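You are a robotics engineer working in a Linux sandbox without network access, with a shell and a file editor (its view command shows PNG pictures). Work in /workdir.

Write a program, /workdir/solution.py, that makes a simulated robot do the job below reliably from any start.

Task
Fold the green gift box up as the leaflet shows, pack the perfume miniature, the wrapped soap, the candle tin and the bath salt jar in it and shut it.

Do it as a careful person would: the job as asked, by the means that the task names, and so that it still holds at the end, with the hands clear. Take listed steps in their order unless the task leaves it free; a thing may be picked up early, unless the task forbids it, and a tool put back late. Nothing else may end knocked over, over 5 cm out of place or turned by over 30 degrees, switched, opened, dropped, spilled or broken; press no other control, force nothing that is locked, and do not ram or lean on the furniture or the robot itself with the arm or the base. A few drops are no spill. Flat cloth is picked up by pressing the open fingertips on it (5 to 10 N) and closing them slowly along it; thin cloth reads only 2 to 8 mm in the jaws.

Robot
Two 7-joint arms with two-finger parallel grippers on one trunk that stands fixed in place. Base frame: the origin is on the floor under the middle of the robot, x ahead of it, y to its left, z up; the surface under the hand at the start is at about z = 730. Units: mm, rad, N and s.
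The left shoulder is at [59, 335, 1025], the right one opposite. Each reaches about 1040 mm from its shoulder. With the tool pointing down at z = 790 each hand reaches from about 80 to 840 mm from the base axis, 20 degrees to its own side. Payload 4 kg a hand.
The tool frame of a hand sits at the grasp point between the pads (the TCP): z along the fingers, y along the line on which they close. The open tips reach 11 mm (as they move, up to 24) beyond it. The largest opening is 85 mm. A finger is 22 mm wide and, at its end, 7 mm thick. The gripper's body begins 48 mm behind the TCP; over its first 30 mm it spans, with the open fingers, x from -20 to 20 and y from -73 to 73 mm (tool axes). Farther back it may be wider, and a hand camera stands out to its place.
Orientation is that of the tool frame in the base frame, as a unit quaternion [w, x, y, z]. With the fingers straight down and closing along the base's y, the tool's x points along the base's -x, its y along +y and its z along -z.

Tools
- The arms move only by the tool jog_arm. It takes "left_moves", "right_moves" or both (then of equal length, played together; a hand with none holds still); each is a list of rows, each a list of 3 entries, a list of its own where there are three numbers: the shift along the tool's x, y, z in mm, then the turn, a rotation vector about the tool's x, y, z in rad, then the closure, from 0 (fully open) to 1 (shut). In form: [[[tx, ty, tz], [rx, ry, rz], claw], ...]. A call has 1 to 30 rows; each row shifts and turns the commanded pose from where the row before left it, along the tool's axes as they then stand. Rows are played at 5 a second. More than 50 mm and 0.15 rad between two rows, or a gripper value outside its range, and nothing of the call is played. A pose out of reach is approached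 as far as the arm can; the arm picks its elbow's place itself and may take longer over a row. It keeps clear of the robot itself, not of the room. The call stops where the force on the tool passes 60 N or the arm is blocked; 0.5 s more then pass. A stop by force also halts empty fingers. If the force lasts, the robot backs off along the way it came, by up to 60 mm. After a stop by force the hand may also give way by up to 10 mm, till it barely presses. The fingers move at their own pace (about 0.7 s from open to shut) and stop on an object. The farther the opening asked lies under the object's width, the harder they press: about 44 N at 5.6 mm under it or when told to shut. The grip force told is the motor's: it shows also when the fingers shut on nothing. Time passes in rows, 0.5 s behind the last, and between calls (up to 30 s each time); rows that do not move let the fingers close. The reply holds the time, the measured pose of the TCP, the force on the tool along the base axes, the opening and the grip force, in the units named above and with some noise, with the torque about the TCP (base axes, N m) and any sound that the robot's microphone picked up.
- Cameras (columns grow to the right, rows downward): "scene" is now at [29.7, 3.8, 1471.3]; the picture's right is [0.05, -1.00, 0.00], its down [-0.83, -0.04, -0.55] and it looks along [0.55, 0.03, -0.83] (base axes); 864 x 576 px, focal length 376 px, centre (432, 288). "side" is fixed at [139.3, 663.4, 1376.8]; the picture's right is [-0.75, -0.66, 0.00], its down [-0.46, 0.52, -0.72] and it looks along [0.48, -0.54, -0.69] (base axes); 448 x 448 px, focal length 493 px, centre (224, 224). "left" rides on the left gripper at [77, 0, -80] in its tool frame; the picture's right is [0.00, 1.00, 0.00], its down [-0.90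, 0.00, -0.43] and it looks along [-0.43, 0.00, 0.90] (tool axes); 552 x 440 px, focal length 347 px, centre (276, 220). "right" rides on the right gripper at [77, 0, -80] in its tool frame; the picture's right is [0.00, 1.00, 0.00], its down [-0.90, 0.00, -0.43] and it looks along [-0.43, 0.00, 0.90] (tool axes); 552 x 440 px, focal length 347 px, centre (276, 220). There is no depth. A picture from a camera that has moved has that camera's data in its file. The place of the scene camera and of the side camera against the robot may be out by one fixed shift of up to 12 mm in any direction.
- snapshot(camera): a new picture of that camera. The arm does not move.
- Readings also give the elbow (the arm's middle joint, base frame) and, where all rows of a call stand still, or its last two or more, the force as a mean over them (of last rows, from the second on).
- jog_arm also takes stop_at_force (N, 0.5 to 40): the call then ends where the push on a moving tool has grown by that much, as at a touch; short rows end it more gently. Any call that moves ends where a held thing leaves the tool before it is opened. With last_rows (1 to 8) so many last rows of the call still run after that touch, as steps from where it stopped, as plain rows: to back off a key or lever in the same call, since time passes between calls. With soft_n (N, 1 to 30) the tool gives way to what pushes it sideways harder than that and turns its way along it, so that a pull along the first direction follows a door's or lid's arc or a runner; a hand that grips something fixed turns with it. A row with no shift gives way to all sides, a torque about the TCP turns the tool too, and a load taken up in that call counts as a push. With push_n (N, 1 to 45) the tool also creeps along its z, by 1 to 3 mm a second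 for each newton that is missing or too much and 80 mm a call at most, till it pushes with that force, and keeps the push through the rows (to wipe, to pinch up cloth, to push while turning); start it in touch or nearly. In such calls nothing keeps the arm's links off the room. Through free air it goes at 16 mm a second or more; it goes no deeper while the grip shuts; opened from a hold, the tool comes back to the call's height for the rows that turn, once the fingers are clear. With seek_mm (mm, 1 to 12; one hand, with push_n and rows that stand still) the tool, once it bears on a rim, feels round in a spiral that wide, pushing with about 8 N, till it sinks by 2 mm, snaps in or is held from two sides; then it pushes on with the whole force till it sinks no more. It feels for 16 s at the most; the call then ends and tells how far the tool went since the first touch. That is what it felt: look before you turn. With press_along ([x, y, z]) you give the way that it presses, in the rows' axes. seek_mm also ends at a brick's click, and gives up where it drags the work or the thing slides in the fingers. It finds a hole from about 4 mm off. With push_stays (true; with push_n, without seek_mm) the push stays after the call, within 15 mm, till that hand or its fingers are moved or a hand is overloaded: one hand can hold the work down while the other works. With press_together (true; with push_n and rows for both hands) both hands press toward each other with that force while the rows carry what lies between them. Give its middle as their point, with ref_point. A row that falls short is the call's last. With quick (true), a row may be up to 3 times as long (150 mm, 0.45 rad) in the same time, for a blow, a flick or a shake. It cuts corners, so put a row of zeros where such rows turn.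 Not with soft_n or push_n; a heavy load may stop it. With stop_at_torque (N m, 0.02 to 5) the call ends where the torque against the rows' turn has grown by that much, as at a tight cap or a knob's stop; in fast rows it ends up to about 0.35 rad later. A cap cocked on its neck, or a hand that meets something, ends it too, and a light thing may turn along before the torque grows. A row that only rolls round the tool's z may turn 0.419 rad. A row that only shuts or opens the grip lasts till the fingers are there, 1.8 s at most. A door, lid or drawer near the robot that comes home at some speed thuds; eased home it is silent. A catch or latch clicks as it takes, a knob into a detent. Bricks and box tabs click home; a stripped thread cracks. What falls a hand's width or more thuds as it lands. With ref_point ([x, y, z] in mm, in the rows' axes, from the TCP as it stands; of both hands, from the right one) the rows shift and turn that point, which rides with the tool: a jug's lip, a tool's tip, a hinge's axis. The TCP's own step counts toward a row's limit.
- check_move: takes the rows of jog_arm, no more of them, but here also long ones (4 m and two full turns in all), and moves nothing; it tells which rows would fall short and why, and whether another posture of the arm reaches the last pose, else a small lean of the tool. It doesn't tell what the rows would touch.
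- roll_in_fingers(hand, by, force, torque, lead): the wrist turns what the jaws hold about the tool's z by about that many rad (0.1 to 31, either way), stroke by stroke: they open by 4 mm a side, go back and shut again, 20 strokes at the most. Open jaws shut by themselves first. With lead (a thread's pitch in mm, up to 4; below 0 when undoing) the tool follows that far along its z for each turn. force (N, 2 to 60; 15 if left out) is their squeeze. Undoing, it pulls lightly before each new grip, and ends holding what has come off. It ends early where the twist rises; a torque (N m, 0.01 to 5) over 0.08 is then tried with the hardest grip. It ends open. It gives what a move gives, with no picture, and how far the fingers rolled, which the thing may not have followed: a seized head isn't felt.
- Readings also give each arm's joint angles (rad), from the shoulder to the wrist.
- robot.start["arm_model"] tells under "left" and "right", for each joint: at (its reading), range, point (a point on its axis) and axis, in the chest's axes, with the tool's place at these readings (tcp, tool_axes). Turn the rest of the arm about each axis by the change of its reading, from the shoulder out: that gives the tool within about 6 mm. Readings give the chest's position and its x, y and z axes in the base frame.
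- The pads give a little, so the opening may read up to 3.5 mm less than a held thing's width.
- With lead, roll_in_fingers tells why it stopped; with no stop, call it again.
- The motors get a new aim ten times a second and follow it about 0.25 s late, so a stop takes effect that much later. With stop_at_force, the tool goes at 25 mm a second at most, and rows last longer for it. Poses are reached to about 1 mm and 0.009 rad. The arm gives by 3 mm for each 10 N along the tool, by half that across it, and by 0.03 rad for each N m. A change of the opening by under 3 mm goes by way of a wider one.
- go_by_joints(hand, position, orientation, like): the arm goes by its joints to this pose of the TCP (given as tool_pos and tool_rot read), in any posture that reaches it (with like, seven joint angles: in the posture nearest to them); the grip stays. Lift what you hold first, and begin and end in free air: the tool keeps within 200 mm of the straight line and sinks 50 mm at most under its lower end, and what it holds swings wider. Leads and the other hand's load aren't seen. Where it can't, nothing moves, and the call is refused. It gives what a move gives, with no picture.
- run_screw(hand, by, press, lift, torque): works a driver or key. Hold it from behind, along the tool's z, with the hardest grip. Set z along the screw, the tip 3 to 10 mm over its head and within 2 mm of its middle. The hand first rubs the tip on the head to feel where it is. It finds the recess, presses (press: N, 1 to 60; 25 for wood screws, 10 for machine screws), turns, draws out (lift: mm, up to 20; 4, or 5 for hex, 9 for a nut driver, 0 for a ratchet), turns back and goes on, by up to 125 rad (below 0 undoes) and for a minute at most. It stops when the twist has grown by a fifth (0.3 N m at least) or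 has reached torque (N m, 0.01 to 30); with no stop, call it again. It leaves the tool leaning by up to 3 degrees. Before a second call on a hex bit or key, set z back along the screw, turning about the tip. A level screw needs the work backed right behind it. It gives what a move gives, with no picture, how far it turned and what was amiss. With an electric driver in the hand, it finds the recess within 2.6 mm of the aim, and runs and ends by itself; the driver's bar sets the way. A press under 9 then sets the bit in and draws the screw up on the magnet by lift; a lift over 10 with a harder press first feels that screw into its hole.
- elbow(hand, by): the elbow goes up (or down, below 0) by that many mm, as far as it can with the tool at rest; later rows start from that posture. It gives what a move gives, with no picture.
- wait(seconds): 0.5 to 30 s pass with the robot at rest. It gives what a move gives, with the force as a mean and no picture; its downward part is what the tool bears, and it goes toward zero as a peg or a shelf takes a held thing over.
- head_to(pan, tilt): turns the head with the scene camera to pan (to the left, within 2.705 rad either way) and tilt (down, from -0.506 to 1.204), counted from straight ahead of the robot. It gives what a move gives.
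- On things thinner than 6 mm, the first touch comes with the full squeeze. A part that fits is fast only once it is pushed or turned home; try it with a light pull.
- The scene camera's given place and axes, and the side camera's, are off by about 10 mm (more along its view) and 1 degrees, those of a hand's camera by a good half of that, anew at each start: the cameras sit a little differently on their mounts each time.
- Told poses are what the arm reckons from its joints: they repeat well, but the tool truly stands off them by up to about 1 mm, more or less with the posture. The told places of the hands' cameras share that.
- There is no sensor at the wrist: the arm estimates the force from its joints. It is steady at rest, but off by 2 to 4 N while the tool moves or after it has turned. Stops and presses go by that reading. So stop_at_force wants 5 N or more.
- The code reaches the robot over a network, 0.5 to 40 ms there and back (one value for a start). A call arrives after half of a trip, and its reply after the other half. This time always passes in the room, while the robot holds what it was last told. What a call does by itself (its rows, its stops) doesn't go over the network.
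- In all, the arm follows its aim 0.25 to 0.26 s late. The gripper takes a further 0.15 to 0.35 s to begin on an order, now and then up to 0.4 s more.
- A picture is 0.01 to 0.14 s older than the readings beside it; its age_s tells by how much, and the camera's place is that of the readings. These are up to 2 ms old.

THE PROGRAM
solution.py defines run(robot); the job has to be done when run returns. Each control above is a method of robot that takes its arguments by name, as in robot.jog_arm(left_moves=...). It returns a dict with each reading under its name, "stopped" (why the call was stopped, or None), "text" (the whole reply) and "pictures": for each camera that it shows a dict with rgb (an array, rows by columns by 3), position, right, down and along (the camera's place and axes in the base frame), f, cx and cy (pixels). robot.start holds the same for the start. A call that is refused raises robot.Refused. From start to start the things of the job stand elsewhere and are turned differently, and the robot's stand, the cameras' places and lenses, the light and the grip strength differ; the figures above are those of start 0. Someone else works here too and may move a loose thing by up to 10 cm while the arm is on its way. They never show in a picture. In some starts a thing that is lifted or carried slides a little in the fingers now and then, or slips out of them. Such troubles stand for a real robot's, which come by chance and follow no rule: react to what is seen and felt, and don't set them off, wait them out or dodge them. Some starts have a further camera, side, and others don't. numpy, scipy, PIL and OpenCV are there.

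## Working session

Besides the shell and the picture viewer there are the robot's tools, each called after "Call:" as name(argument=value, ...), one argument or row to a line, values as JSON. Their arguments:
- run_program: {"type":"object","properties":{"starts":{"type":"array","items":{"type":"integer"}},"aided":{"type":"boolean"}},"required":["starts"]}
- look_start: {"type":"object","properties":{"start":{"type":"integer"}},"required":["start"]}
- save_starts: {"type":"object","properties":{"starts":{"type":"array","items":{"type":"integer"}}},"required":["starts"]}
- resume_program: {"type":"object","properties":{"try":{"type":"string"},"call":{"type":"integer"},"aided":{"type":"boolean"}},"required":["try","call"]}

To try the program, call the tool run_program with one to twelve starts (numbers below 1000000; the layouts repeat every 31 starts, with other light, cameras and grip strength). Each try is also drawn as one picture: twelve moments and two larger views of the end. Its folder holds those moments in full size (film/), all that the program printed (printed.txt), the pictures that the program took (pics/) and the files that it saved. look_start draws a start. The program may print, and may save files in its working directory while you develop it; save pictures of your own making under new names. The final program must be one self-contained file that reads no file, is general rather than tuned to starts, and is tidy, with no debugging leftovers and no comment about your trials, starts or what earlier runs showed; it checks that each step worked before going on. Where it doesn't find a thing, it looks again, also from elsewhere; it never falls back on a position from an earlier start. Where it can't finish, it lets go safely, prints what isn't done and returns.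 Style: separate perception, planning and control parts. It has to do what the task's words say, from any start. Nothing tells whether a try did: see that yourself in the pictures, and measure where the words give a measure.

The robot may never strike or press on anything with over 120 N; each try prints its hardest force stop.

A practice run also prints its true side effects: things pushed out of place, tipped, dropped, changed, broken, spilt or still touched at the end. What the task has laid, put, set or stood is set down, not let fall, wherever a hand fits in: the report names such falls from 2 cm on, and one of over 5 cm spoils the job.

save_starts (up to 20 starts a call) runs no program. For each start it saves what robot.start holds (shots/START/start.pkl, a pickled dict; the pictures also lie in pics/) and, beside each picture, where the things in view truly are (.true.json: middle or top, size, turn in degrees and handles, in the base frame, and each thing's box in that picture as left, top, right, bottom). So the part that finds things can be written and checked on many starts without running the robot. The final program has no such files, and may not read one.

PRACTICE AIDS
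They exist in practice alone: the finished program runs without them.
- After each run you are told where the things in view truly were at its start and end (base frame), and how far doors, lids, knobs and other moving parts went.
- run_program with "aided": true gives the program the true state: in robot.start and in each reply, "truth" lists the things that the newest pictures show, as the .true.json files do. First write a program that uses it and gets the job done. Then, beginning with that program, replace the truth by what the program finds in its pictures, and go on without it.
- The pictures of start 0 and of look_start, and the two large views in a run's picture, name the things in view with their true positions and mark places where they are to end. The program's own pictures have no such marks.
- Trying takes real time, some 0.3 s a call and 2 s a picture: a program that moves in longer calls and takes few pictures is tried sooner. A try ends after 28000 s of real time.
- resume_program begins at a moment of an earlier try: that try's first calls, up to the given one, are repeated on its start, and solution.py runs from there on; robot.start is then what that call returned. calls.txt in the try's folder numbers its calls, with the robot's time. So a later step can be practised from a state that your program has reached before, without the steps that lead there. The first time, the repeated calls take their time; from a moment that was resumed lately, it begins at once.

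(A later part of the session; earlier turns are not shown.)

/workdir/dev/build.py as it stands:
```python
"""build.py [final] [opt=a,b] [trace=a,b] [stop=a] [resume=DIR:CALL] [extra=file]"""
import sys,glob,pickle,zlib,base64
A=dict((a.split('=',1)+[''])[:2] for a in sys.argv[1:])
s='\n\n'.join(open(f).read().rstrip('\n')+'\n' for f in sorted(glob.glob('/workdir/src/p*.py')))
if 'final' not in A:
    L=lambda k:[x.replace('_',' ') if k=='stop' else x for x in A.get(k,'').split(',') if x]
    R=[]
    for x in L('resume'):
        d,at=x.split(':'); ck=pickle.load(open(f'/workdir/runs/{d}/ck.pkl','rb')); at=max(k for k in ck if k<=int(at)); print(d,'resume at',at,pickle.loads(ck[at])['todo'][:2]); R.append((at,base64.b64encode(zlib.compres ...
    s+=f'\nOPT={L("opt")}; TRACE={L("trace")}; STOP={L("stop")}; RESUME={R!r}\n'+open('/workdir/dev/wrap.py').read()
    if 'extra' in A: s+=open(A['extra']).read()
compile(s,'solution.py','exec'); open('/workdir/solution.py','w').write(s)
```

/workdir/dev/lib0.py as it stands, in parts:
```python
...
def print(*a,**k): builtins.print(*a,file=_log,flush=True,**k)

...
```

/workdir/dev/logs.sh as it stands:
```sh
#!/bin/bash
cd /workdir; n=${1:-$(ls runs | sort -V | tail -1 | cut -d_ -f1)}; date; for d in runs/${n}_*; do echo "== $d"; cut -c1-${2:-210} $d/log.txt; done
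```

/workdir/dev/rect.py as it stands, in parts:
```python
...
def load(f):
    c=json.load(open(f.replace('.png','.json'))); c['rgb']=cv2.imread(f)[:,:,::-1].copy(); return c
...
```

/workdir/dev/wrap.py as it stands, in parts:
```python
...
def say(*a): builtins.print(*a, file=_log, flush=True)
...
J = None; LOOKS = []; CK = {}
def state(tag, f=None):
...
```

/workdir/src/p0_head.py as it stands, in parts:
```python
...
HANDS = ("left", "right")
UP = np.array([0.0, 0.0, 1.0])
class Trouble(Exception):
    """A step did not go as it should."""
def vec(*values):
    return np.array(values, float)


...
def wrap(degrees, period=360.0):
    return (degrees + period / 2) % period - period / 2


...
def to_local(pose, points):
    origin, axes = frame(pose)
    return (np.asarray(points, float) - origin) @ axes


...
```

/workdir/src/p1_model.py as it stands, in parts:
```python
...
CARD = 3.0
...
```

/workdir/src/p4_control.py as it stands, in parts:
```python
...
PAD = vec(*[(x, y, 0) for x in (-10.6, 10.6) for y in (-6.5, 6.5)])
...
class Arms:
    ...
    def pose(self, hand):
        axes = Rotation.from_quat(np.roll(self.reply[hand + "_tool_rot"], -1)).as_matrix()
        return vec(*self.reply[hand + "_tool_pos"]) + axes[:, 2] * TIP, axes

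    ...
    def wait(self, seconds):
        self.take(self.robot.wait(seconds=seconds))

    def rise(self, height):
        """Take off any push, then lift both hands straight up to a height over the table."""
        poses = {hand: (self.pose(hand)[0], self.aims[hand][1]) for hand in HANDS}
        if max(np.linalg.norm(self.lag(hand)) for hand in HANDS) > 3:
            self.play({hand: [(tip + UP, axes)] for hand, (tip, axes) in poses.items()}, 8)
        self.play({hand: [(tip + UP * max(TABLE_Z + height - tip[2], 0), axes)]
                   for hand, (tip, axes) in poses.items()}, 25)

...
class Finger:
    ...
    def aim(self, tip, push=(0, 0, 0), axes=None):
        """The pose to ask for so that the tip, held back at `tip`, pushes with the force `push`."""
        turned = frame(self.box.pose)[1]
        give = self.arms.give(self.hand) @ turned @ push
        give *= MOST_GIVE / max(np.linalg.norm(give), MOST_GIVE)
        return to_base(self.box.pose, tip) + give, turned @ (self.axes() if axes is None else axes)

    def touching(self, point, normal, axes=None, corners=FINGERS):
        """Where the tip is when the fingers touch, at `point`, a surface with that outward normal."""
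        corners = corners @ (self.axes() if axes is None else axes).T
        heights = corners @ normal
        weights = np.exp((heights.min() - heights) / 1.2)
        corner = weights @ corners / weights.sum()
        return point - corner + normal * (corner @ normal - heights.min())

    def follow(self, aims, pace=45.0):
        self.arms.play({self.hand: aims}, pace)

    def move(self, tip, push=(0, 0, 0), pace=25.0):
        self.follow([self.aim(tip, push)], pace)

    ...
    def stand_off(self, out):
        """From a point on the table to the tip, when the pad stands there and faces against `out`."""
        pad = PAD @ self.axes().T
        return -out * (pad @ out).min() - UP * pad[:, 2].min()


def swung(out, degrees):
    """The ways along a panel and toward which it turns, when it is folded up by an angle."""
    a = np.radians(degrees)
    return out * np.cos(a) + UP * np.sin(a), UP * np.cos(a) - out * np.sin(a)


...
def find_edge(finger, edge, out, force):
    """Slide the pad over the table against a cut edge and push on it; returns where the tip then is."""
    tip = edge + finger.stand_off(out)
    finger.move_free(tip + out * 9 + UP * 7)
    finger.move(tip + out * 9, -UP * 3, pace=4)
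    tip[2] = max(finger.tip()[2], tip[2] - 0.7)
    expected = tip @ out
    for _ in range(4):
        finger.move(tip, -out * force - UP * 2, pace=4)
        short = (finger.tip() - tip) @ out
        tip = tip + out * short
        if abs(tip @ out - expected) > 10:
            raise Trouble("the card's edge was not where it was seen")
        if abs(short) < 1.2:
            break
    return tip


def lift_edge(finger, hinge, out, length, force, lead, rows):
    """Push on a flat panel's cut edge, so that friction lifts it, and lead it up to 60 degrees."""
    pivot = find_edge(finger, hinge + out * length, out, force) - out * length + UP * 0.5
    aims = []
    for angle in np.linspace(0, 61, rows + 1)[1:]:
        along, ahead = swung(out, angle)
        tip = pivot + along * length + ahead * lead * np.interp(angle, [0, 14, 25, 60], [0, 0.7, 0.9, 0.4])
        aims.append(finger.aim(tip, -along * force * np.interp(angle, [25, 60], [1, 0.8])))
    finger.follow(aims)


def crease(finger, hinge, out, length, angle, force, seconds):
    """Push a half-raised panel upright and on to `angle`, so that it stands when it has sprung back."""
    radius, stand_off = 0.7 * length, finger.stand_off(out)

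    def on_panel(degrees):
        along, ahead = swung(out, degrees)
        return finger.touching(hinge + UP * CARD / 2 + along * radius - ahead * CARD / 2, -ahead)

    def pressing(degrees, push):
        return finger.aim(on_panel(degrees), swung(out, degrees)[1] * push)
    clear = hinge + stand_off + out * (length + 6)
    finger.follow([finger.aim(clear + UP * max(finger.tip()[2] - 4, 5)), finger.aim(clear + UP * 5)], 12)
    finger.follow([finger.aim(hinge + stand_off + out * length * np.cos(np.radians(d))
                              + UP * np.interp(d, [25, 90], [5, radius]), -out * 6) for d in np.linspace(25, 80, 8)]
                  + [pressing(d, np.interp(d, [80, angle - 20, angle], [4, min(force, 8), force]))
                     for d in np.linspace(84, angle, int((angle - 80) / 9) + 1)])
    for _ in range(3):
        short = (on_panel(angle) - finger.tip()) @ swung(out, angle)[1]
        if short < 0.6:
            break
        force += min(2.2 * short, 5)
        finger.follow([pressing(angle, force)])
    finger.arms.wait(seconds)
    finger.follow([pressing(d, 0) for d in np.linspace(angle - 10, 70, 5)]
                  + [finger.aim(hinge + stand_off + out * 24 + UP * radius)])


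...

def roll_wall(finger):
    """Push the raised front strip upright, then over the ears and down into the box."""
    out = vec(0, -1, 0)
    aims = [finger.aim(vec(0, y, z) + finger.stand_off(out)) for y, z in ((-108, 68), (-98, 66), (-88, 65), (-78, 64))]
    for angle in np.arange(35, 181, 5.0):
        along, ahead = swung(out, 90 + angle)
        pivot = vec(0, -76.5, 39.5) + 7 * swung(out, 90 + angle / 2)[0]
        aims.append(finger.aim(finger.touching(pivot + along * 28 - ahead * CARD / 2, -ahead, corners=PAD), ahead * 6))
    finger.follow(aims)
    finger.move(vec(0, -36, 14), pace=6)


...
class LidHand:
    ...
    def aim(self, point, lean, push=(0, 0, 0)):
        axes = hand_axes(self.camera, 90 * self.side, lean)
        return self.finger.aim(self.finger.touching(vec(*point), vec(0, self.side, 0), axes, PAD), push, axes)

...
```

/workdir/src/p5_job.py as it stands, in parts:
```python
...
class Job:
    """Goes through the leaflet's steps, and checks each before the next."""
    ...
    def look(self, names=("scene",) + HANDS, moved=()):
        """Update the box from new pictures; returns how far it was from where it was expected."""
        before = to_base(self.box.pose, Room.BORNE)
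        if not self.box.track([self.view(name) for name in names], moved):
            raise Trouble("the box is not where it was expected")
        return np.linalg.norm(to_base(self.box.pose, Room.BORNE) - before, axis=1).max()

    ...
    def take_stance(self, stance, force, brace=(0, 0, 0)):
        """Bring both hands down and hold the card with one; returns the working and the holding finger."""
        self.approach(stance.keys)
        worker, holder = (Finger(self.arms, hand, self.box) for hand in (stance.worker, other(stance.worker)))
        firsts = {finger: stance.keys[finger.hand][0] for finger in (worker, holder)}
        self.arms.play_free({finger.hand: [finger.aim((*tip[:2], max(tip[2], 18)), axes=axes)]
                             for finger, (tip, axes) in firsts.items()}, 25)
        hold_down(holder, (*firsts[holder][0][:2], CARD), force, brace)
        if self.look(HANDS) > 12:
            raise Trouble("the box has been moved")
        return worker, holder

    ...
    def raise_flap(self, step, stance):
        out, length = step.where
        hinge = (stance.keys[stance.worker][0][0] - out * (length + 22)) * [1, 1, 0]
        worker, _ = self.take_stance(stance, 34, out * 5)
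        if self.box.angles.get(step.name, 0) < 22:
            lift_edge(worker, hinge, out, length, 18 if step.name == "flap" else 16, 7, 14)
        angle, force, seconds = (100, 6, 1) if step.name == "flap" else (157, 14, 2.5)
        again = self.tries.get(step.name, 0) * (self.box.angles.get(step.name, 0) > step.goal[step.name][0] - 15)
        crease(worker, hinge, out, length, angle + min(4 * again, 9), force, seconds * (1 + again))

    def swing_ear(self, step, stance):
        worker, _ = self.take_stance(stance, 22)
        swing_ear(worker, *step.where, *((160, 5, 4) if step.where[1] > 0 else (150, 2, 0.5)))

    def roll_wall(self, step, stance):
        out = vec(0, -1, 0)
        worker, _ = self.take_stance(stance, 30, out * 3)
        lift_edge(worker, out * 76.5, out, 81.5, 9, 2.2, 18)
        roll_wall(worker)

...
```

Call:
resume_program(
  try="044_start21",
  call=145,
  aided=true,
)

```text
start 21: the program ran to its end; ended at 247 s after 30 calls; force stops 0; side effects: coffret is still touched; coffret inner is still touched; picture: runs/048_start21/film.png
truly, at the start (base frame, mm): green gift box middle [603.0, -65.0, 731.0], turned -56.0 degrees; perfume miniature middle [396.0, -268.0, 749.0], turned -34.0 degrees; green gift box inside top [604.0, -64.0, 733.0], turned -56.0 degrees; wrapped soap middle [466.0, -315.0, 749.0], turned -30.0 degrees; candle tin middle [340.0, -351.0, 750.0], turned -34.0 degrees; bath salt jar middle [410.0, -398.0, 751.0], turned -34.0 degrees; green gift box left front ear middle [458.0, -24.0, 731.0], turned to 0.0 degrees (shut 90.0, open 0.0); green gift box left side middle [538.0, 31.0, 731.0], turned to 0.0 degrees (shut 90.0, open 0.0); green gift box inner wall middle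 [487.0, -143.0, 731.0], turned to 0.0 degrees (shut 90.0, open 0.0); green gift box wall top middle [505.0, -131.0, 731.0], turned to -0.0 degrees (shut 90.0, open 0.0); green gift box front wall middle [523.0, -119.0, 731.0], turned to -0.0 degrees (shut 90.0, open 0.0); goods board middle [404.0, -331.0, 734.0], turned -34.0 degrees; green gift box left back ear middle [617.0, 84.0, 731.0], turned to 0.0 degrees (shut 90.0, open 0.0); green gift box right front ear middle [587.0, -215.0, 731.0], turned to 0.0 degrees (shut 90.0, open 0.0); green gift box back wall middle [682.0, -11.0, 731.0], turned to -0.0 degrees (shut 90.0, open 0.0); green gift box right side middle [667.0, -161.0, 731.0], turned to 0.0 degrees (shut 90.0, open 0.0)
truly, at the end (base frame, mm): green gift box middle [603.0, -65.0, 731.0], turned -56.0 degrees; perfume miniature middle [396.0, -268.0, 749.0], turned -34.0 degrees; green gift box inside top [604.0, -64.0, 733.0], turned -56.0 degrees; wrapped soap middle [466.0, -315.0, 749.0], turned -30.0 degrees; candle tin middle [340.0, -351.0, 750.0], turned -34.0 degrees; bath salt jar middle [410.0, -398.0, 751.0], turned -34.0 degrees; green gift box inner wall middle [487.0, -144.0, 732.0], turned to 0.8 degrees (shut 90.0, open 0.0); green gift box back wall middle [682.0, -11.0, 731.0], turned to 0.2 degrees (shut 90.0, open 0.0); green gift box wall top middle [505.0, -132.0, 732.0], turned to 0.6 degrees (shut 90.0, open 0.0); green gift box left back ear middle [618.0, 39.0, 753.0], turned to 94.6 degrees (shut 90.0, open 0.0); green gift box front wall middle [524.0, -119.0, 731.0], turned to -0.0 degrees (shut 90.0, open 0.0); green gift box right back ear middle [705.0, -89.0, 752.0], turned to 95.9 degrees (shut 90.0, open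 0.0); green gift box left side middle [547.0, 17.0, 750.0], turned to 81.7 degrees (shut 90.0, open 0.0); green gift box right front ear middle [580.0, -172.0, 753.0], turned to 76.2 degrees (shut 90.0, open 0.0); green gift box left front ear middle [495.0, -46.0, 754.0], turned to 77.9 degrees (shut 90.0, open 0.0); green gift box right side middle [658.0, -147.0, 751.0], turned to 83.8 degrees (shut 90.0, open 0.0)
truly, parts that move: green gift box left front ear turns from 90 (shut) to 0 (open) degrees: 0 at the start, 0 to 78 on the way, 77.9 at the end; green gift box left side turns from 90 (shut) to 0 (open) degrees: 0 at the start, 0 to 81.7 on the way, 81.7 at the end; green gift box inner wall turns from 90 (shut) to 0 (open) degrees: 0 at the start, 0 to 4.4 on the way, 0.8 at the end; green gift box wall top turns from 90 (shut) to 0 (open) degrees: -0 at the start, -0 to 5.3 on the way, 0.6 at the end; green gift box front wall turns from 90 (shut) to 0 (open) degrees: -0 at the start, -0.1 to 7.2 on the way, -0 at the end; green gift box left back ear turns from 90 (shut) to 0 (open) degrees: 0 at the start, 0 to 94.6 on the way, 94.6 at the end; green gift box right front ear turns from 90 (shut) to 0 (open) degrees: 0 at the start, 0 to 76.3 on the way, 76.2 at the end; green gift box back wall turns from 90 (shut) to 0 (open) degrees: -0 at the start, -0 to 0.2 on the way, 0.2 at the end
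```

```bash
cd /workdir && dev/logs.sh
```

```text
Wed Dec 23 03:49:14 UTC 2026
== runs/048_start21
#146 t217 FRONT WALL cost 1.3 box [602, -66, -55]: r [0, -180] cam-60 lean0@-90; l [0, 52] cam135 lean27@-225
  look1 lr  err [ 2.  -0.5 -0.1]  0.2s
  edge   FW-0.0 WT-0.0 IW-0.0 edge z 0.0 tip [-170.1    0.2] F [ 9.8 -2.5]
  z2     FW0.6 WT0.1 IW-0.0 edge z 0.9 tip [-169.6    1. ] F [8.9 2.2]
  z4     FW1.5 WT0.8 IW0.6 edge z 3.1 tip [-169.6    3.2] F [9.2 1.7]
  z6     FW2.4 WT1.6 IW1.3 edge z 5.5 tip [-169.1    5.4] F [8.9 1.4]
  z8     FW3.3 WT2.4 IW2.0 edge z 7.8 tip [-168.6    7.5] F [8.5 1.4]
  off    FW0.8 WT1.2 IW1.3 edge z 2.9 tip [-173.5    7.4] F [0.4 0.8]
  again  FW0.8 WT1.2 IW1.2 edge z 2.8 tip [-169.6   -0.1] F [ 9.4 -1.7]
  z2     FW1.5 WT1.2 IW1.2 edge z 3.8 tip [-169.3    0.9] F [8.5 2.5]
  z6     FW3.8 WT1.9 IW1.4 edge z 7.7 tip [-169.     4.7] F [8.3 3. ]
  z10    FW5.4 WT3.5 IW2.8 edge z 12.1 tip [-168.3    8.8] F [8.1 2.9]
  z14    FW7.2 WT5.3 IW4.4 edge z 16.9 tip [-167.5   13.7] F [8.3 1.1]
  off    FW-0.1 WT0.7 IW0.9 edge z 1.0 tip [-173.9   12.7] F [0.5 2.2]
  again  FW-0.0 WT0.6 IW0.8 edge z 1.0 tip [-169.3    0. ] F [ 9.  -1.7]
END #175 t247 real 67 cpu 5 Ls82 Rs84 Lfe78 Rfe76 Lbe95 Rbe96 todo ['front wall', 'tabs', 'left wing']
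```

```bash
cd /workdir && python3 - <<'E'
p=open('src/p4_control.py').read()
old=p[p.index("def lift_edge("):p.index("def crease(")]
new='''def loosen_edge(finger, tip, out, force):
    """Lift a pushed edge a little and let it sink gently, so that it stays just off the table; push on it anew."""
    finger.follow([finger.aim(tip + UP * z, -out * force) for z in (8, 5)]
                  + [finger.aim(tip + UP * 4), finger.aim(tip + UP * 3 + out * 3)], 2)
    finger.follow([finger.aim(tip + out * 3, -UP * 2), finger.aim(tip, -out * force - UP * 2)], 3)


def lift_edge(finger, tip, out, length, force, lead):
    """Lead a pushed edge up round its hinge to 60 degrees; friction makes it follow."""
    pivot, aims = tip - out * length + UP * 0.5, []
    for angle in np.linspace(0, 61, int(11 + length / 11) + 1)[1:]:
        along, ahead = swung(out, angle)
        tip = pivot + along * length + ahead * lead * np.interp(angle, [0, 14, 25, 60], [0, 0.7, 0.9, 0.4])
        aims.append(finger.aim(tip, -along * force * np.interp(angle, [25, 60], [1, 0.8])))
    finger.follow(aims)


'''
p=p.replace(old,new)
p=p.replace('''def roll_wall(finger):''','''def square_side(finger, sx, sy):
    """From beside a folded ear, go round the corner and push its side upright again."""
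    out = vec(sx, 0, 0)
    upright = finger.touching(vec(97.5 * sx, 48 * sy, 0), out) * [1, 1, 0] + UP * 26
    finger.follow([finger.aim(upright + out * 17 + vec(0, sy * 52, 0)), finger.aim(upright + out * 17)], 25)
    finger.follow([finger.aim(upright, -out * 4)] * 2 + [finger.aim(upright + out * 8)], 5)


def roll_wall(finger):''')
open('src/p4_control.py','w').write(p)
j=open('src/p5_job.py').read()
j=j.replace('''            lift_edge(worker, hinge, out, length, 18 if step.name == "flap" else 16, 7, 14)''','''            force = 18 if step.name == "flap" else 16
            lift_edge(worker, find_edge(worker, hinge + out * length, out, force), out, length, force, 7)''')
j=j.replace('''(150, 2, 0.5)))
''','''(150, 2, 0.5)))
        square_side(worker, *step.where)
''')
j=j.replace('''        lift_edge(worker, out * 76.5, out, 81.5, 9, 2.2, 18)
''','''        tip = find_edge(worker, out * 158, out, 10)
        loosen_edge(worker, tip, out, 10)
        lift_edge(worker, tip, out, 81.5, 9, 1)
''')
open('src/p5_job.py','w').write(j)
E
cat > dev/x1.py <<'E'
TRIES=2
_f=Job.roll_wall
def _g(s,*a):
    a[0].leaves=dict(a[0].leaves); _f(s,*a); s.focus=None; state('rolled')
Job.roll_wall=_g
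E
python3 dev/build.py opt=trueangles,ck trace=square_side,loosen_edge,lift_edge,pinch_wall stop=goods extra=dev/x1.py
```

```text
(no output)
```

Call:
run_program(
  starts=[1,21,7],
  aided=true,
)

```text
start 1: the program ran to its end; ended at 272 s after 194 calls; force stops 0; side effects: coffret is still touched; picture: runs/049_start1/film.png
truly, at the start (base frame, mm): green gift box middle [487.0, 192.0, 731.0], turned 47.0 degrees; perfume miniature middle [560.0, -215.0, 749.0], turned 176.0 degrees; green gift box inside top [486.0, 193.0, 733.0], turned 47.0 degrees; wrapped soap middle [477.0, -208.0, 749.0], turned 180.0 degrees; candle tin middle [568.0, -115.0, 750.0], turned 176.0 degrees; bath salt jar middle [484.0, -109.0, 751.0], turned 176.0 degrees; goods board middle [522.0, -164.0, 734.0], turned 176.0 degrees; green gift box back wall middle [418.0, 257.0, 731.0], turned to -0.0 degrees (shut 90.0, open 0.0); green gift box right side middle [567.0, 276.0, 731.0], turned to 0.0 degrees (shut 90.0, open 0.0); green gift box right back ear middle [497.0, 341.0, 731.0], turned to 0.0 degrees (shut 90.0, open 0.0); green gift box front wall middle [557.0, 126.0, 731.0], turned to -0.0 degrees (shut 90.0, open 0.0); green gift box lid middle [352.0, 319.0, 731.0], turned to 0.0 degrees (shut 90.0, open 0.0); green gift box right front ear middle [637.0, 210.0, 731.0], turned to 0.0 degrees (shut 90.0, open 0.0); green gift box left side middle [408.0, 108.0, 731.0], turned to 0.0 degrees (shut 90.0, open 0.0); green gift box right lid wing middle [423.0, 398.0, 731.0], turned to 0.0 degrees (shut 90.0, open 0.0); green gift box left back ear middle [339.0, 173.0, 731.0], turned to 0.0 degrees (shut 90.0, open 0.0)
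truly, at the end (base frame, mm): green gift box middle [486.0, 192.0, 731.0], turned 47.0 degrees; perfume miniature middle [560.0, -215.0, 749.0], turned 176.0 degrees; green gift box inside top [484.0, 193.0, 733.0], turned 47.0 degrees; wrapped soap middle [477.0, -208.0, 749.0], turned 180.0 degrees; candle tin middle [568.0, -115.0, 750.0], turned 176.0 degrees; bath salt jar middle [484.0, -109.0, 751.0], turned 176.0 degrees; green gift box wall top middle [559.0, 123.0, 764.0], turned to 49.1 degrees (shut 90.0, open 0.0); green gift box back wall middle [416.0, 257.0, 731.0], turned to 0.2 degrees (shut 90.0, open 0.0); green gift box front wall middle [550.0, 131.0, 746.0], turned to 50.4 degrees (shut 90.0, open 0.0); green gift box right back ear middle [484.0, 296.0, 751.0], turned to 91.6 degrees (shut 90.0, open 0.0); green gift box inner wall middle [549.0, 132.0, 781.0], turned to 33.7 degrees (shut 90.0, open 0.0); green gift box left back ear middle [382.0, 186.0, 751.0], turned to 95.0 degrees (shut 90.0, open 0.0); green gift box right side middle [552.0, 262.0, 751.0], turned to 89.0 degrees (shut 90.0, open 0.0); green gift box left front ear middle [490.0, 87.0, 751.0], turned to 85.8 degrees (shut 90.0, open 0.0); green gift box left side middle [419.0, 121.0, 751.0], turned to 89.0 degrees (shut 90.0, open 0.0); green gift box right front ear middle [591.0, 194.0, 751.0], turned to 85.8 degrees (shut 90.0, open 0.0)
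truly, parts that move: green gift box back wall turns from 90 (shut) to 0 (open) degrees: -0 at the start, -0 to 0.2 on the way, 0.2 at the end; green gift box right side turns from 90 (shut) to 0 (open) degrees: 0 at the start, 0 to 160.3 on the way, 89 at the end; green gift box right back ear turns from 90 (shut) to 0 (open) degrees: 0 at the start, -77.8 to 159.2 on the way, 91.6 at the end; green gift box front wall turns from 90 (shut) to 0 (open) degrees: -0 at the start, -0 to 88.3 on the way, 50.4 at the end; green gift box lid turns from 90 (shut) to 0 (open) degrees: 0 at the start, 0 to 0 on the way, -0 at the end; green gift box right front ear turns from 90 (shut) to 0 (open) degrees: 0 at the start, -77.8 to 147 on the way, 85.8 at the end; green gift box left side turns from 90 (shut) to 0 (open) degrees: 0 at the start, 0 to 159.9 on the way, 89 at the end; green gift box right lid wing turns from 90 (shut) to 0 (open) degrees: 0 at the start, 0 to 0 on the way, -0 at the end

start 21: the program ran to its end; ended at 279 s after 198 calls; force stops 0; side effects: coffret is still touched; picture: runs/049_start21/film.png
truly, at the start (base frame, mm): green gift box middle [603.0, -65.0, 731.0], turned -56.0 degrees; perfume miniature middle [396.0, -268.0, 749.0], turned -34.0 degrees; green gift box inside top [604.0, -64.0, 733.0], turned -56.0 degrees; wrapped soap middle [466.0, -315.0, 749.0], turned -30.0 degrees; candle tin middle [340.0, -351.0, 750.0], turned -34.0 degrees; bath salt jar middle [410.0, -398.0, 751.0], turned -34.0 degrees; green gift box left front ear middle [458.0, -24.0, 731.0], turned to 0.0 degrees (shut 90.0, open 0.0); green gift box left side middle [538.0, 31.0, 731.0], turned to 0.0 degrees (shut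 90.0, open 0.0); green gift box inner wall middle [487.0, -143.0, 731.0], turned to 0.0 degrees (shut 90.0, open 0.0); green gift box wall top middle [505.0, -131.0, 731.0], turned to -0.0 degrees (shut 90.0, open 0.0); green gift box front wall middle [523.0, -119.0, 731.0], turned to -0.0 degrees (shut 90.0, open 0.0); goods board middle [404.0, -331.0, 734.0], turned -34.0 degrees; green gift box left back ear middle [617.0, 84.0, 731.0], turned to 0.0 degrees (shut 90.0, open 0.0); green gift box right front ear middle [587.0, -215.0, 731.0], turned to 0.0 degrees (shut 90.0, open 0.0); green gift box back wall middle [682.0, -11.0, 731.0], turned to -0.0 degrees (shut 90.0, open 0.0); green gift box right side middle [667.0, -161.0, 731.0], turned to 0.0 degrees (shut 90.0, open 0.0)
truly, at the end (base frame, mm): green gift box middle [597.0, -66.0, 731.0], turned -56.0 degrees; perfume miniature middle [396.0, -268.0, 749.0], turned -34.0 degrees; green gift box inside top [599.0, -66.0, 733.0], turned -56.0 degrees; wrapped soap middle [466.0, -315.0, 749.0], turned -30.0 degrees; candle tin middle [340.0, -351.0, 750.0], turned -34.0 degrees; bath salt jar middle [410.0, -398.0, 751.0], turned -34.0 degrees; green gift box back wall middle [677.0, -13.0, 731.0], turned to 0.2 degrees (shut 90.0, open 0.0); green gift box wall top middle [514.0, -122.0, 765.0], turned to 40.2 degrees (shut 90.0, open 0.0); green gift box left back ear middle [615.0, 36.0, 751.0], turned to 95.6 degrees (shut 90.0, open 0.0); green gift box front wall middle [524.0, -116.0, 747.0], turned to 51.4 degrees (shut 90.0, open 0.0); green gift box inner wall middle [525.0, -114.0, 781.0], turned to 45.1 degrees (shut 90.0, open 0.0); green gift box right back ear middle [698.0, -90.0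, 751.0], turned to 97.6 degrees (shut 90.0, open 0.0); green gift box left side middle [543.0, 14.0, 751.0], turned to 87.9 degrees (shut 90.0, open 0.0); green gift box left front ear middle [494.0, -47.0, 751.0], turned to 85.1 degrees (shut 90.0, open 0.0); green gift box right front ear middle [576.0, -170.0, 751.0], turned to 85.1 degrees (shut 90.0, open 0.0); green gift box right side middle [651.0, -147.0, 751.0], turned to 87.9 degrees (shut 90.0, open 0.0)
truly, parts that move: green gift box left front ear turns from 90 (shut) to 0 (open) degrees: 0 at the start, -75.5 to 149.5 on the way, 85.1 at the end; green gift box left side turns from 90 (shut) to 0 (open) degrees: 0 at the start, 0 to 159.6 on the way, 87.9 at the end; green gift box inner wall turns from 90 (shut) to 0 (open) degrees: 0 at the start, 0 to 88.7 on the way, 45.1 at the end; green gift box wall top turns from 90 (shut) to 0 (open) degrees: -0 at the start, -0 to 78.3 on the way, 40.2 at the end; green gift box front wall turns from 90 (shut) to 0 (open) degrees: -0 at the start, -0 to 91.7 on the way, 51.4 at the end; green gift box left back ear turns from 90 (shut) to 0 (open) degrees: 0 at the start, -75.5 to 165.3 on the way, 95.6 at the end; green gift box right front ear turns from 90 (shut) to 0 (open) degrees: 0 at the start, -78.3 to 146.8 on the way, 85.1 at the end; green gift box back wall turns from 90 (shut) to 0 (open) degrees: -0 at the start, -0 to 0.5 on the way, 0.2 at the end

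start 7: the program ran to its end; ended at 117 s after 79 calls; force stops 0; side effects: coffret is still touched; picture: runs/049_start7/film.png
truly, at the start (base frame, mm): green gift box middle [610.0, 54.0, 731.0], turned -125.0 degrees; perfume miniature middle [400.0, -227.0, 749.0], turned 0.0 degrees; green gift box inside top [611.0, 53.0, 733.0], turned -125.0 degrees; wrapped soap middle [484.0, -227.0, 749.0], turned 4.0 degrees; candle tin middle [399.0, -327.0, 750.0], turned 0.0 degrees; bath salt jar middle [483.0, -327.0, 751.0], turned 0.0 degrees; green gift box right front ear middle [465.0, 14.0, 731.0], turned to 0.0 degrees (shut 90.0, open 0.0); green gift box wall top middle [513.0, 121.0, 731.0], turned to -0.0 degrees (shut 90.0, open 0.0); green gift box front wall middle [531.0, 109.0, 731.0], turned to -0.0 degrees (shut 90.0, open 0.0); green gift box inner wall middle [494.0, 134.0, 731.0], turned to -0.0 degrees (shut 90.0, open 0.0); green gift box right side middle [544.0, -41.0, 731.0], turned to 0.0 degrees (shut 90.0, open 0.0); green gift box right back ear middle [622.0, -95.0, 731.0], turned to 0.0 degrees (shut 90.0, open 0.0); green gift box left front ear middle [596.0, 204.0, 731.0], turned to 0.0 degrees (shut 90.0, open 0.0); goods board middle [442.0, -275.0, 734.0], turned 0.0 degrees; green gift box back wall middle [689.0, 0.0, 731.0], turned to -0.0 degrees (shut 90.0, open 0.0); green gift box left side middle [675.0, 150.0, 731.0], turned to 0.0 degrees (shut 90.0, open 0.0)
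truly, at the end (base frame, mm): green gift box middle [607.0, 53.0, 731.0], turned -124.0 degrees; perfume miniature middle [400.0, -227.0, 749.0], turned 0.0 degrees; green gift box inside top [609.0, 52.0, 733.0], turned -124.0 degrees; wrapped soap middle [484.0, -227.0, 749.0], turned 4.0 degrees; candle tin middle [399.0, -327.0, 750.0], turned 0.0 degrees; bath salt jar middle [483.0, -327.0, 751.0], turned 0.0 degrees; green gift box right side middle [542.0, -43.0, 731.0], turned to 0.0 degrees (shut 90.0, open 0.0); green gift box left side middle [661.0, 133.0, 751.0], turned to 90.8 degrees (shut 90.0, open 0.0); green gift box right front ear middle [463.0, 12.0, 732.0], turned to 0.0 degrees (shut 90.0, open 0.0); green gift box front wall middle [528.0, 107.0, 731.0], turned to 0.0 degrees (shut 90.0, open 0.0); green gift box right back ear middle [621.0, -96.0, 732.0], turned to 0.1 degrees (shut 90.0, open 0.0); green gift box back wall middle [687.0, -1.0, 731.0], turned to 0.1 degrees (shut 90.0, open 0.0); green gift box left front ear middle [595.0, 196.0, 751.0], turned to -40.8 degrees (shut 90.0, open 0.0); green gift box wall top middle [510.0, 119.0, 732.0], turned to -0.0 degrees (shut 90.0, open 0.0); green gift box left back ear middle [744.0, 94.0, 750.0], turned to -40.8 degrees (shut 90.0, open 0.0); green gift box inner wall middle [491.0, 131.0, 732.0], turned to -0.0 degrees (shut 90.0, open 0.0)
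truly, parts that move: green gift box right front ear turns from 90 (shut) to 0 (open) degrees: 0 at the start, 0 to 0 on the way, 0 at the end; green gift box wall top turns from 90 (shut) to 0 (open) degrees: -0 at the start, -0 to -0 on the way, -0 at the end; green gift box front wall turns from 90 (shut) to 0 (open) degrees: -0 at the start, -0 to -0 on the way, 0 at the end; green gift box inner wall turns from 90 (shut) to 0 (open) degrees: -0 at the start, -0 to -0 on the way, -0 at the end; green gift box right side turns from 90 (shut) to 0 (open) degrees: 0 at the start, 0 to 0.1 on the way, 0 at the end; green gift box right back ear turns from 90 (shut) to 0 (open) degrees: 0 at the start, 0 to 0.1 on the way, 0.1 at the end; green gift box left front ear turns from 90 (shut) to 0 (open) degrees: 0 at the start, -77.7 to 0 on the way, -40.8 at the end; green gift box back wall turns from 90 (shut) to 0 (open) degrees: -0 at the start, -0 to 0.2 on the way, 0.1 at the end
```

```bash
cd /workdir && dev/logs.sh "" 170 | grep -v "look.*err \[[-0-9. ]*\]  0" | awk '/FRONT WALL|==/{p=1} /==/{print;p=0;next} p||/square|!!|END/'
```

```text
== runs/049_start1
  square_side t142 Rfe78 |l 116.3,-48.5,25.2 F-1,1,2 |r -2.9,10.6,6.9 F-2,0,-20
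  square_side t167 Lfe79 |l 40.8,35.2,6.3 F-1,1,-18 |r -116.2,-48.0,26.8 F1,-0,-1
  square_side t192 Lbe95 |l 41.1,-33.6,7.3 F-0,0,-21 |r -115.2,48.2,26.5 F-1,-0,-0
  square_side t218 Rbe92 |l 116.3,48.3,25.5 F-1,-0,1 |r -2.3,-10.9,4.0 F-1,-0,-19
#151 t222 FRONT WALL cost 0.7 box [487, 192, 47]: r [0, -180] cam-90 lean14@-180; l [0, 35] cam90 lean27@45
  loosen_edge t240 FW1 WT1 IW1 |l 0.1,34.8,6.2 F-0,-2,-25 |r -0.6,-169.0,0.6 F1,10,-2
  lift_edge  t244 FW53 WT11 IW9 |l 0.2,35.0,6.2 F-0,-2,-25 |r -1.4,-126.0,67.9 F-1,3,-1
  rolled     t254 Ls89 Rs89 Lfe86 Rfe86 Lbe95 Rbe92 FW50 WT49 IW34 |l 0.0,34.4,6.2 F-0,-1,-25 |r 1.2,-36.7,14.5 F-2,1,0
  look20 srl  err [ 0.  -0.1 -0.4] Rfe78/86 FW87/50 WT88/49 IW60/34 0.2s
  !! #174 t257 the front wall stands at 50 degrees, the wall top stands at 49 degrees, the inner wall stands at 34 degrees
  trouble    t257 Ls89 Rs89 Lfe86 Rfe86 Lbe95 Rbe92 FW50 WT49 IW34 |l 0.3,34.1,105.3 F-0,1,-0 |r 2.8,-36.8,104.4 F-2,0,1
  look21 slr  err [ 0.9 -0.4 -0.3] FW50/50 WT49/49 IW34/34 0.2s
@182
#182 t262 FRONT WALL cost 0.7 box [486, 191, 46]: r [0, -180] cam-90 lean14@-180; l [0, 35] cam90 lean27@45
  !! #194 t272 the card's edge was not where it was seen
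  trouble    t272 FW50 WT49 IW34 |l -0.0,34.5,6.3 F-0,-1,-25 |r 0.4,-157.8,0.6 F0,0,-3
END #194 t272 real 523 cpu 18 Ls89 Rs89 Lfe86 Rfe86 Lbe95 Rbe92 FW50 WT49 IW34 todo ['front wall', 'tabs', 'left wing']
== runs/049_start21
  square_side t141 Rfe78 |l -4.1,10.6,7.5 F-0,0,-22 |r 115.7,-47.8,26.0 F0,0,-0
  square_side t169 Lbe96 |l -116.5,48.1,26.3 F1,1,-1 |r 40.8,-32.9,6.3 F0,-0,-19
  square_side t192 Lfe79 |l -118.8,-48.2,25.6 F1,0,0 |r 40.1,34.3,4.0 F0,-2,-19
  square_side t226 Rbe98 |l -38.3,-37.6,5.1 F-1,0,-21 |r 115.3,48.0,25.6 F1,-0,0
#153 t230 FRONT WALL cost 1.3 box [600, -65, -56]: r [0, -180] cam-60 lean0@-90; l [0, 52] cam135 lean27@-225
  loosen_edge t247 FW1 WT1 IW1 |l 0.6,54.6,7.5 F-1,-3,-25 |r 0.5,-165.7,0.0 F-1,10,-3
  lift_edge  t251 FW56 WT9 IW8 |l 0.5,54.7,7.5 F-1,-4,-25 |r 0.7,-121.7,68.8 F-1,-0,1
  rolled     t260 Ls88 Rs88 Lfe89 Rfe89 Lbe96 Rbe98 FW85 WT68 IW73 |l 0.3,53.0,7.5 F-1,-2,-25 |r 1.1,-34.4,15.4 F-1,-2,-1
  look20 srl  err [ 1.5 -3.5  0.9] Rfe76/85 FW87/51 WT88/40 IW60/45 0.2s
  !! #177 t263 the front wall stands at 51 degrees, the wall top stands at 40 degrees
  trouble    t263 Ls88 Rs88 Lfe85 Rfe85 Lbe96 Rbe98 FW51 WT40 IW45 |l -1.9,54.5,105.2 F-0,0,-0 |r -1.5,-31.9,105.0 F-2,-1,1
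  look21 slr  err [ 0.4 -1.5  0.2] FW51/51 WT40/40 IW45/45 0.2s
@185
#185 t268 FRONT WALL cost 1.3 box [597, -67, -55]: r [0, -180] cam-60 lean0@-90; l [0, 52] cam135 lean27@-225
  !! #198 t279 the card's edge was not where it was seen
  trouble    t279 FW51 WT40 IW45 |l -0.4,53.6,7.4 F-0,-3,-25 |r -0.2,-154.8,0.8 F1,0,0
END #198 t279 real 502 cpu 17 Ls88 Rs88 Lfe85 Rfe85 Lbe96 Rbe98 FW51 WT40 IW45 todo ['front wall', 'tabs', 'left wing']
== runs/049_start7
  !! #58 t101 the card's edge was not where it was seen
  !! #79 t117 the card's edge was not where it was seen
END #79 t117 real 210 cpu 12 Ls91 Lfe-41 Lbe-41 todo ['right side', 'left back ear', 'left front ear']
```

```bash
cd /workdir && cut -c1-200 runs/049_start7/log.txt; grep "^@" runs/049_start1/log.txt runs/049_start21/log.txt | tr '\n' ' '; grep -n "def " dev/ops.py | head -30
```

```text
@20
#20 t57 LEFT SIDE cost 0.4 box [609, 54, -124]: l [-157, 0] cam180 lean0@-90; r [30, 0] cam45 lean14@0
  lift_edge  t73 Ls60 Lfe-0 Lbe0 |l -125.6,-1.1,32.2 F10,-1,-7 |r 31.8,-0.5,2.8 F-6,0,-27
  look2 slr  err [-1.4 -0.6 -0.3] Ls89/91 Lfe-38/-41 Lbe-38/-41 0.2s
@46
#46 t90 RIGHT SIDE cost 0.6 box [606, 52, -124]: r [157, 0] cam30 lean0@-90; l [-30, 0] cam135 lean14@-135
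  look4 lr  err [-3.5  1.5 -0.4]  0.2s
  !! #58 t101 the card's edge was not where it was seen
  trouble    t101 Rs0 Rfe0 Rbe0 |l -31.0,2.9,2.1 F4,-1,-25 |r 134.4,-0.1,2.2 F1,-1,-0
  look5 slr  err [ 0.2  0.4 -0. ] Rs0/0 Rfe0/0 Rbe0/0 0.2s
@67
#67 t107 RIGHT SIDE cost 0.6 box [607, 53, -124]: r [157, 0] cam30 lean0@-90; l [-30, 0] cam135 lean14@-135
  look7 lr  err [-2.7  1.5 -0.5]  0.2s
  !! #79 t117 the card's edge was not where it was seen
  trouble    t117 Rs0 Rfe0 Rbe0 |l -30.3,2.0,2.2 F4,-0,-26 |r 134.2,-0.7,2.0 F1,0,0
END #79 t117 real 210 cpu 12 Ls91 Lfe-41 Lbe-41 todo ['right side', 'left back ear', 'left front ear']
runs/049_start1/log.txt:@20 runs/049_start1/log.txt:@45 runs/049_start1/log.txt:@71 runs/049_start1/log.txt:@91 runs/049_start1/log.txt:@111 runs/049_start1/log.txt:@131 runs/049_start1/log.txt:@151 runs/049_start1/log.txt:@182 runs/049_start21/log.txt:@20 runs/049_start21/log.txt:@46 runs/049_start21/log.txt:@72 runs/049_start21/log.txt:@92 runs/049_start21/log.txt:@112 runs/049_start21/log.txt:@132 runs/049_start21/log.txt:@153 runs/049_start21/log.txt:@185 2:def lean(d,deg):
5:def hand(cam,ld=None,deg=0):
9:def psi_of(h,R):
12:def turnpath(A,h,p,R,c=None):
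17:def Wd(B,t): return B[0]+B[1]@np.array(t,float)
18:def up(A,hs,z=110):
24:def over(A,B,tg,z=110):
28:def tip(A,B,h):
30:def hold(A,B,h,xy,N):
32:def ev(out,d):
34:def raise_flap(A,B,h,H,out,L,N=16,T=7,top=65):
43:def overfold(A,B,h,H,out,L,target,T=7,r=None):
45:    def P(d,T=T):
57:def fold_ear(A,B,h,sx,sy,target=150,r=27,z=8):
59:    def P(d,F=2):
66:def crease(A,B,h,H,out,r,target=150,T=20,secs=4):
68:    def P(d,T):
73:def lift_chain(A,B,h,x=0,N=9,T=3):
81:def resync(A,h,dz=45):
83:def cmdtip(A,B,h):
85:def raise2(A,B,h,H,out,L,N=16,top=62,lead=7):
100:def fold(A,w,H,out,L,N,secs,target=150):
106:def lidpt(a,th,d):
110:def bwang(A):
116:def follow(A,B,h,K,x=0,n=4,snap=()):
126:def unhold(A,h,z=60):
128:def ear2(A,B,h,sx,sy,start=-65,target=160,r=27,z=10,F=5,secs=4):
130:    def P(d,F=2):
138:def cornerf(A,B,h,pts,tag,x=0):
140:def corner(A,B,h,pts,ln,tag,x=0):
```

```bash
cd /workdir && cat > dev/t8.py <<'E'
exec(open('/workdir/dev/pt.py').read())
for d in sys.argv[1:]:
    L=pickle.load(open(f'/workdir/runs/{d}/looks.pkl','rb')); out=[]
    for l in L:
        e=l['est'][0]-l['pose']; e[2]=wrap(e[2]); b=l['before'][0]-l['pose']
        out.append('%s%s %.1f'%(''.join(v[0][0] for v in l['views']),'*' if l['moved'] else '',np.hypot(*e[:2])))
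    print(d,' | '.join(out))
E
python3 dev/t8.py 049_start1 049_start21 049_start7 044_start3; python3 - <<'E'
import pickle
L=pickle.load(open('/workdir/runs/049_start7/looks.pkl','rb'))
print([l['pose'].tolist() for l in L])
E
```

```text
049_start1 slr 0.8 | lr 1.0 | slr* 1.1 | srl 0.2 | lr 1.8 | srl* 0.4 | slr 0.9 | lr 2.6 | slr* 0.7 | srl 0.3 | lr 0.5 | srl* 0.6 | srl 0.8 | lr 0.8 | srl* 0.6 | slr 0.9 | lr 2.5 | slr* 1.1 | srl 0.6 | lr 0.3 | srl* 0.1 | slr* 1.0 | srl 0.1 | lr 0.3
049_start21 srl 1.8 | lr 1.1 | srl* 1.9 | slr 0.7 | lr 4.7 | slr* 0.8 | srl 0.7 | lr 1.8 | srl* 0.8 | slr 1.0 | lr 1.7 | slr* 0.9 | slr 0.9 | lr 2.1 | slr* 0.5 | srl 0.6 | lr 1.5 | srl* 1.5 | srl 1.6 | lr 3.3 | srl* 3.8 | slr* 1.5 | srl 2.4 | lr 3.1
049_start7 slr 1.1 | lr 1.4 | slr* 1.6 | srl 0.6 | lr 3.8 | slr* 0.5 | srl 0.3 | lr 3.1
044_start3 slr 0.7 | lr 0.9 | slr* 1.1 | srl 0.7 | lr 1.4 | srl* 0.4 | slr 0.4 | lr 0.6 | slr* 0.3 | srl 1.6 | lr 1.2 | srl* 0.8 | srl 0.4 | lr 1.4 | srl* 0.1 | slr 0.4 | lr 0.5 | slr* 0.6 | sl 0.7 | sl 5.0 | srl 1.2 | lr 1.7 | srl* 0.3 | slr* 0.3 | srl 1.1 | lr 1.4 | srl* 0.7 | slr* 0.5 | srl 0.4 | lr 1.2 | srl* 0.9
[[610.0, 54.0, -125.0], [610.0, 54.0, -125.0], [608.0, 53.0, -124.0], [608.0, 53.0, -124.0], [608.0, 53.0, -124.0], [607.0, 53.0, -124.0], [607.0, 53.0, -124.0], [607.0, 53.0, -124.0]]
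```

```bash
cd /workdir && python3 - <<'E'
p=open('src/p4_control.py').read()
p=p.replace('''    finger.move(tip + out * 9, -UP * 3, pace=4)
    tip[2] = max(finger.tip()[2], tip[2] - 0.7)
    expected = tip @ out
    for _ in range(4):
        finger.move(tip, -out * force - UP * 2, pace=4)
''','''    finger.move(tip + out * 9, -UP * 4, pace=4)
    tip[2] = max(finger.tip()[2], tip[2] - 0.7)
    expected = tip @ out
    finger.move(tip - out * 4, -UP * 5, pace=4)
    for _ in range(4):
        finger.move(tip, -out * force - UP * 3, pace=4)
''')
open('src/p4_control.py','w').write(p)
j=open('src/p5_job.py').read()
j=j.replace('''        if self.look(HANDS) > 12:
            raise Trouble("the box has been moved")
''','''        seen_from_above = self.box.pose
        shift = self.look()
        if shift > 12:
            raise Trouble("the box has been moved")
        if shift < 6:
            self.box.pose = seen_from_above
''')
open('src/p5_job.py','w').write(j)
E
cat > dev/x1.py <<'E'
TRIES=1
def st(tag,f):
    state(tag); say('      box',to_local(J.box.pose,(*J.robot.pose()[:2],0))[:2],'clicks',J.arms.clicks)
def roll_wall(finger):
    out = vec(0, -1, 0); J.focus|={'left side','left front ear'}
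    finger.follow([finger.aim(vec(0, y, z) + finger.stand_off(out)) for y, z in ((-108, 68), (-98, 66), (-88, 65), (-78, 64))]); state('up')
    aims=[]
    def at(angle,F,r=28):
        along, ahead = swung(out, 90 + angle)
        pivot = vec(0, -76.5, 39.5) + 7 * swung(out, 90 + angle / 2)[0]
        return finger.aim(finger.touching(pivot + along * r - ahead * CARD / 2, -ahead, corners=PAD), ahead * F)
    for a,b in((35,90),(95,135),(140,160),(165,180)):
        finger.follow([at(d,6) for d in np.arange(a,b+1,5.)]); state('b%d'%b)
    for F in (10,14,18,22):
        finger.follow([at(180,F,33)],4); st('F%d'%F,finger)
    J.arms.wait(2); st('wait',finger)
    for y in(-55,-48,-40,-30):
        finger.move(vec(0, y, 8), pace=4); st('off',finger)
    J.arms.rise(105); st('risen',finger)
    raise SystemExit
E
python3 dev/build.py opt=trueangles resume=049_start1:151,049_start21:153 extra=dev/x1.py
```

```text
049_start1 resume at 151 ['front wall', 'tabs']
049_start21 resume at 153 ['front wall', 'tabs']
```

Call:
resume_program(
  try="049_start1",
  call=151,
  aided=true,
)

```text
start 1: the program ran to its end; ended at 272 s after 34 calls; force stops 0; side effects: none; picture: runs/050_start1/film.png
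truly, at the start (base frame, mm): green gift box middle [487.0, 192.0, 731.0], turned 47.0 degrees; perfume miniature middle [560.0, -215.0, 749.0], turned 176.0 degrees; green gift box inside top [486.0, 193.0, 733.0], turned 47.0 degrees; wrapped soap middle [477.0, -208.0, 749.0], turned 180.0 degrees; candle tin middle [568.0, -115.0, 750.0], turned 176.0 degrees; bath salt jar middle [484.0, -109.0, 751.0], turned 176.0 degrees; goods board middle [522.0, -164.0, 734.0], turned 176.0 degrees; green gift box back wall middle [418.0, 257.0, 731.0], turned to -0.0 degrees (shut 90.0, open 0.0); green gift box right side middle [567.0, 276.0, 731.0], turned to 0.0 degrees (shut 90.0, open 0.0); green gift box right back ear middle [497.0, 341.0, 731.0], turned to 0.0 degrees (shut 90.0, open 0.0); green gift box front wall middle [557.0, 126.0, 731.0], turned to -0.0 degrees (shut 90.0, open 0.0); green gift box lid middle [352.0, 319.0, 731.0], turned to 0.0 degrees (shut 90.0, open 0.0); green gift box right front ear middle [637.0, 210.0, 731.0], turned to 0.0 degrees (shut 90.0, open 0.0); green gift box left side middle [408.0, 108.0, 731.0], turned to 0.0 degrees (shut 90.0, open 0.0); green gift box right lid wing middle [423.0, 398.0, 731.0], turned to 0.0 degrees (shut 90.0, open 0.0); green gift box left back ear middle [339.0, 173.0, 731.0], turned to 0.0 degrees (shut 90.0, open 0.0)
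truly, at the end (base frame, mm): green gift box middle [488.0, 190.0, 731.0], turned 47.0 degrees; perfume miniature middle [560.0, -215.0, 749.0], turned 176.0 degrees; green gift box inside top [487.0, 191.0, 733.0], turned 47.0 degrees; wrapped soap middle [477.0, -208.0, 749.0], turned 180.0 degrees; candle tin middle [568.0, -115.0, 750.0], turned 176.0 degrees; bath salt jar middle [484.0, -109.0, 751.0], turned 176.0 degrees; green gift box inner wall middle [550.0, 132.0, 778.0], turned to 45.7 degrees (shut 90.0, open 0.0); green gift box wall top middle [562.0, 122.0, 764.0], turned to 48.9 degrees (shut 90.0, open 0.0); green gift box front wall middle [553.0, 129.0, 746.0], turned to 50.9 degrees (shut 90.0, open 0.0); green gift box right back ear middle [487.0, 294.0, 751.0], turned to 91.6 degrees (shut 90.0, open 0.0); green gift box left front ear middle [493.0, 85.0, 751.0], turned to 85.5 degrees (shut 90.0, open 0.0); green gift box back wall middle [418.0, 255.0, 732.0], turned to 0.0 degrees (shut 90.0, open 0.0); green gift box left back ear middle [385.0, 183.0, 751.0], turned to 95.0 degrees (shut 90.0, open 0.0); green gift box right front ear middle [594.0, 192.0, 751.0], turned to 85.5 degrees (shut 90.0, open 0.0); green gift box left side middle [422.0, 119.0, 751.0], turned to 88.5 degrees (shut 90.0, open 0.0); green gift box right side middle [555.0, 261.0, 751.0], turned to 88.5 degrees (shut 90.0, open 0.0)
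truly, parts that move: green gift box back wall turns from 90 (shut) to 0 (open) degrees: -0 at the start, -0 to 0.2 on the way, 0 at the end; green gift box right side turns from 90 (shut) to 0 (open) degrees: 0 at the start, 0 to 160.3 on the way, 88.5 at the end; green gift box right back ear turns from 90 (shut) to 0 (open) degrees: 0 at the start, -77.8 to 159.2 on the way, 91.6 at the end; green gift box front wall turns from 90 (shut) to 0 (open) degrees: -0 at the start, -0 to 92 on the way, 50.9 at the end; green gift box lid turns from 90 (shut) to 0 (open) degrees: 0 at the start, 0 to 0 on the way, -0 at the end; green gift box right front ear turns from 90 (shut) to 0 (open) degrees: 0 at the start, -77.8 to 147 on the way, 85.5 at the end; green gift box left side turns from 90 (shut) to 0 (open) degrees: 0 at the start, 0 to 159.9 on the way, 88.5 at the end; green gift box right lid wing turns from 90 (shut) to 0 (open) degrees: 0 at the start, 0 to 0 on the way, -0 at the end
```

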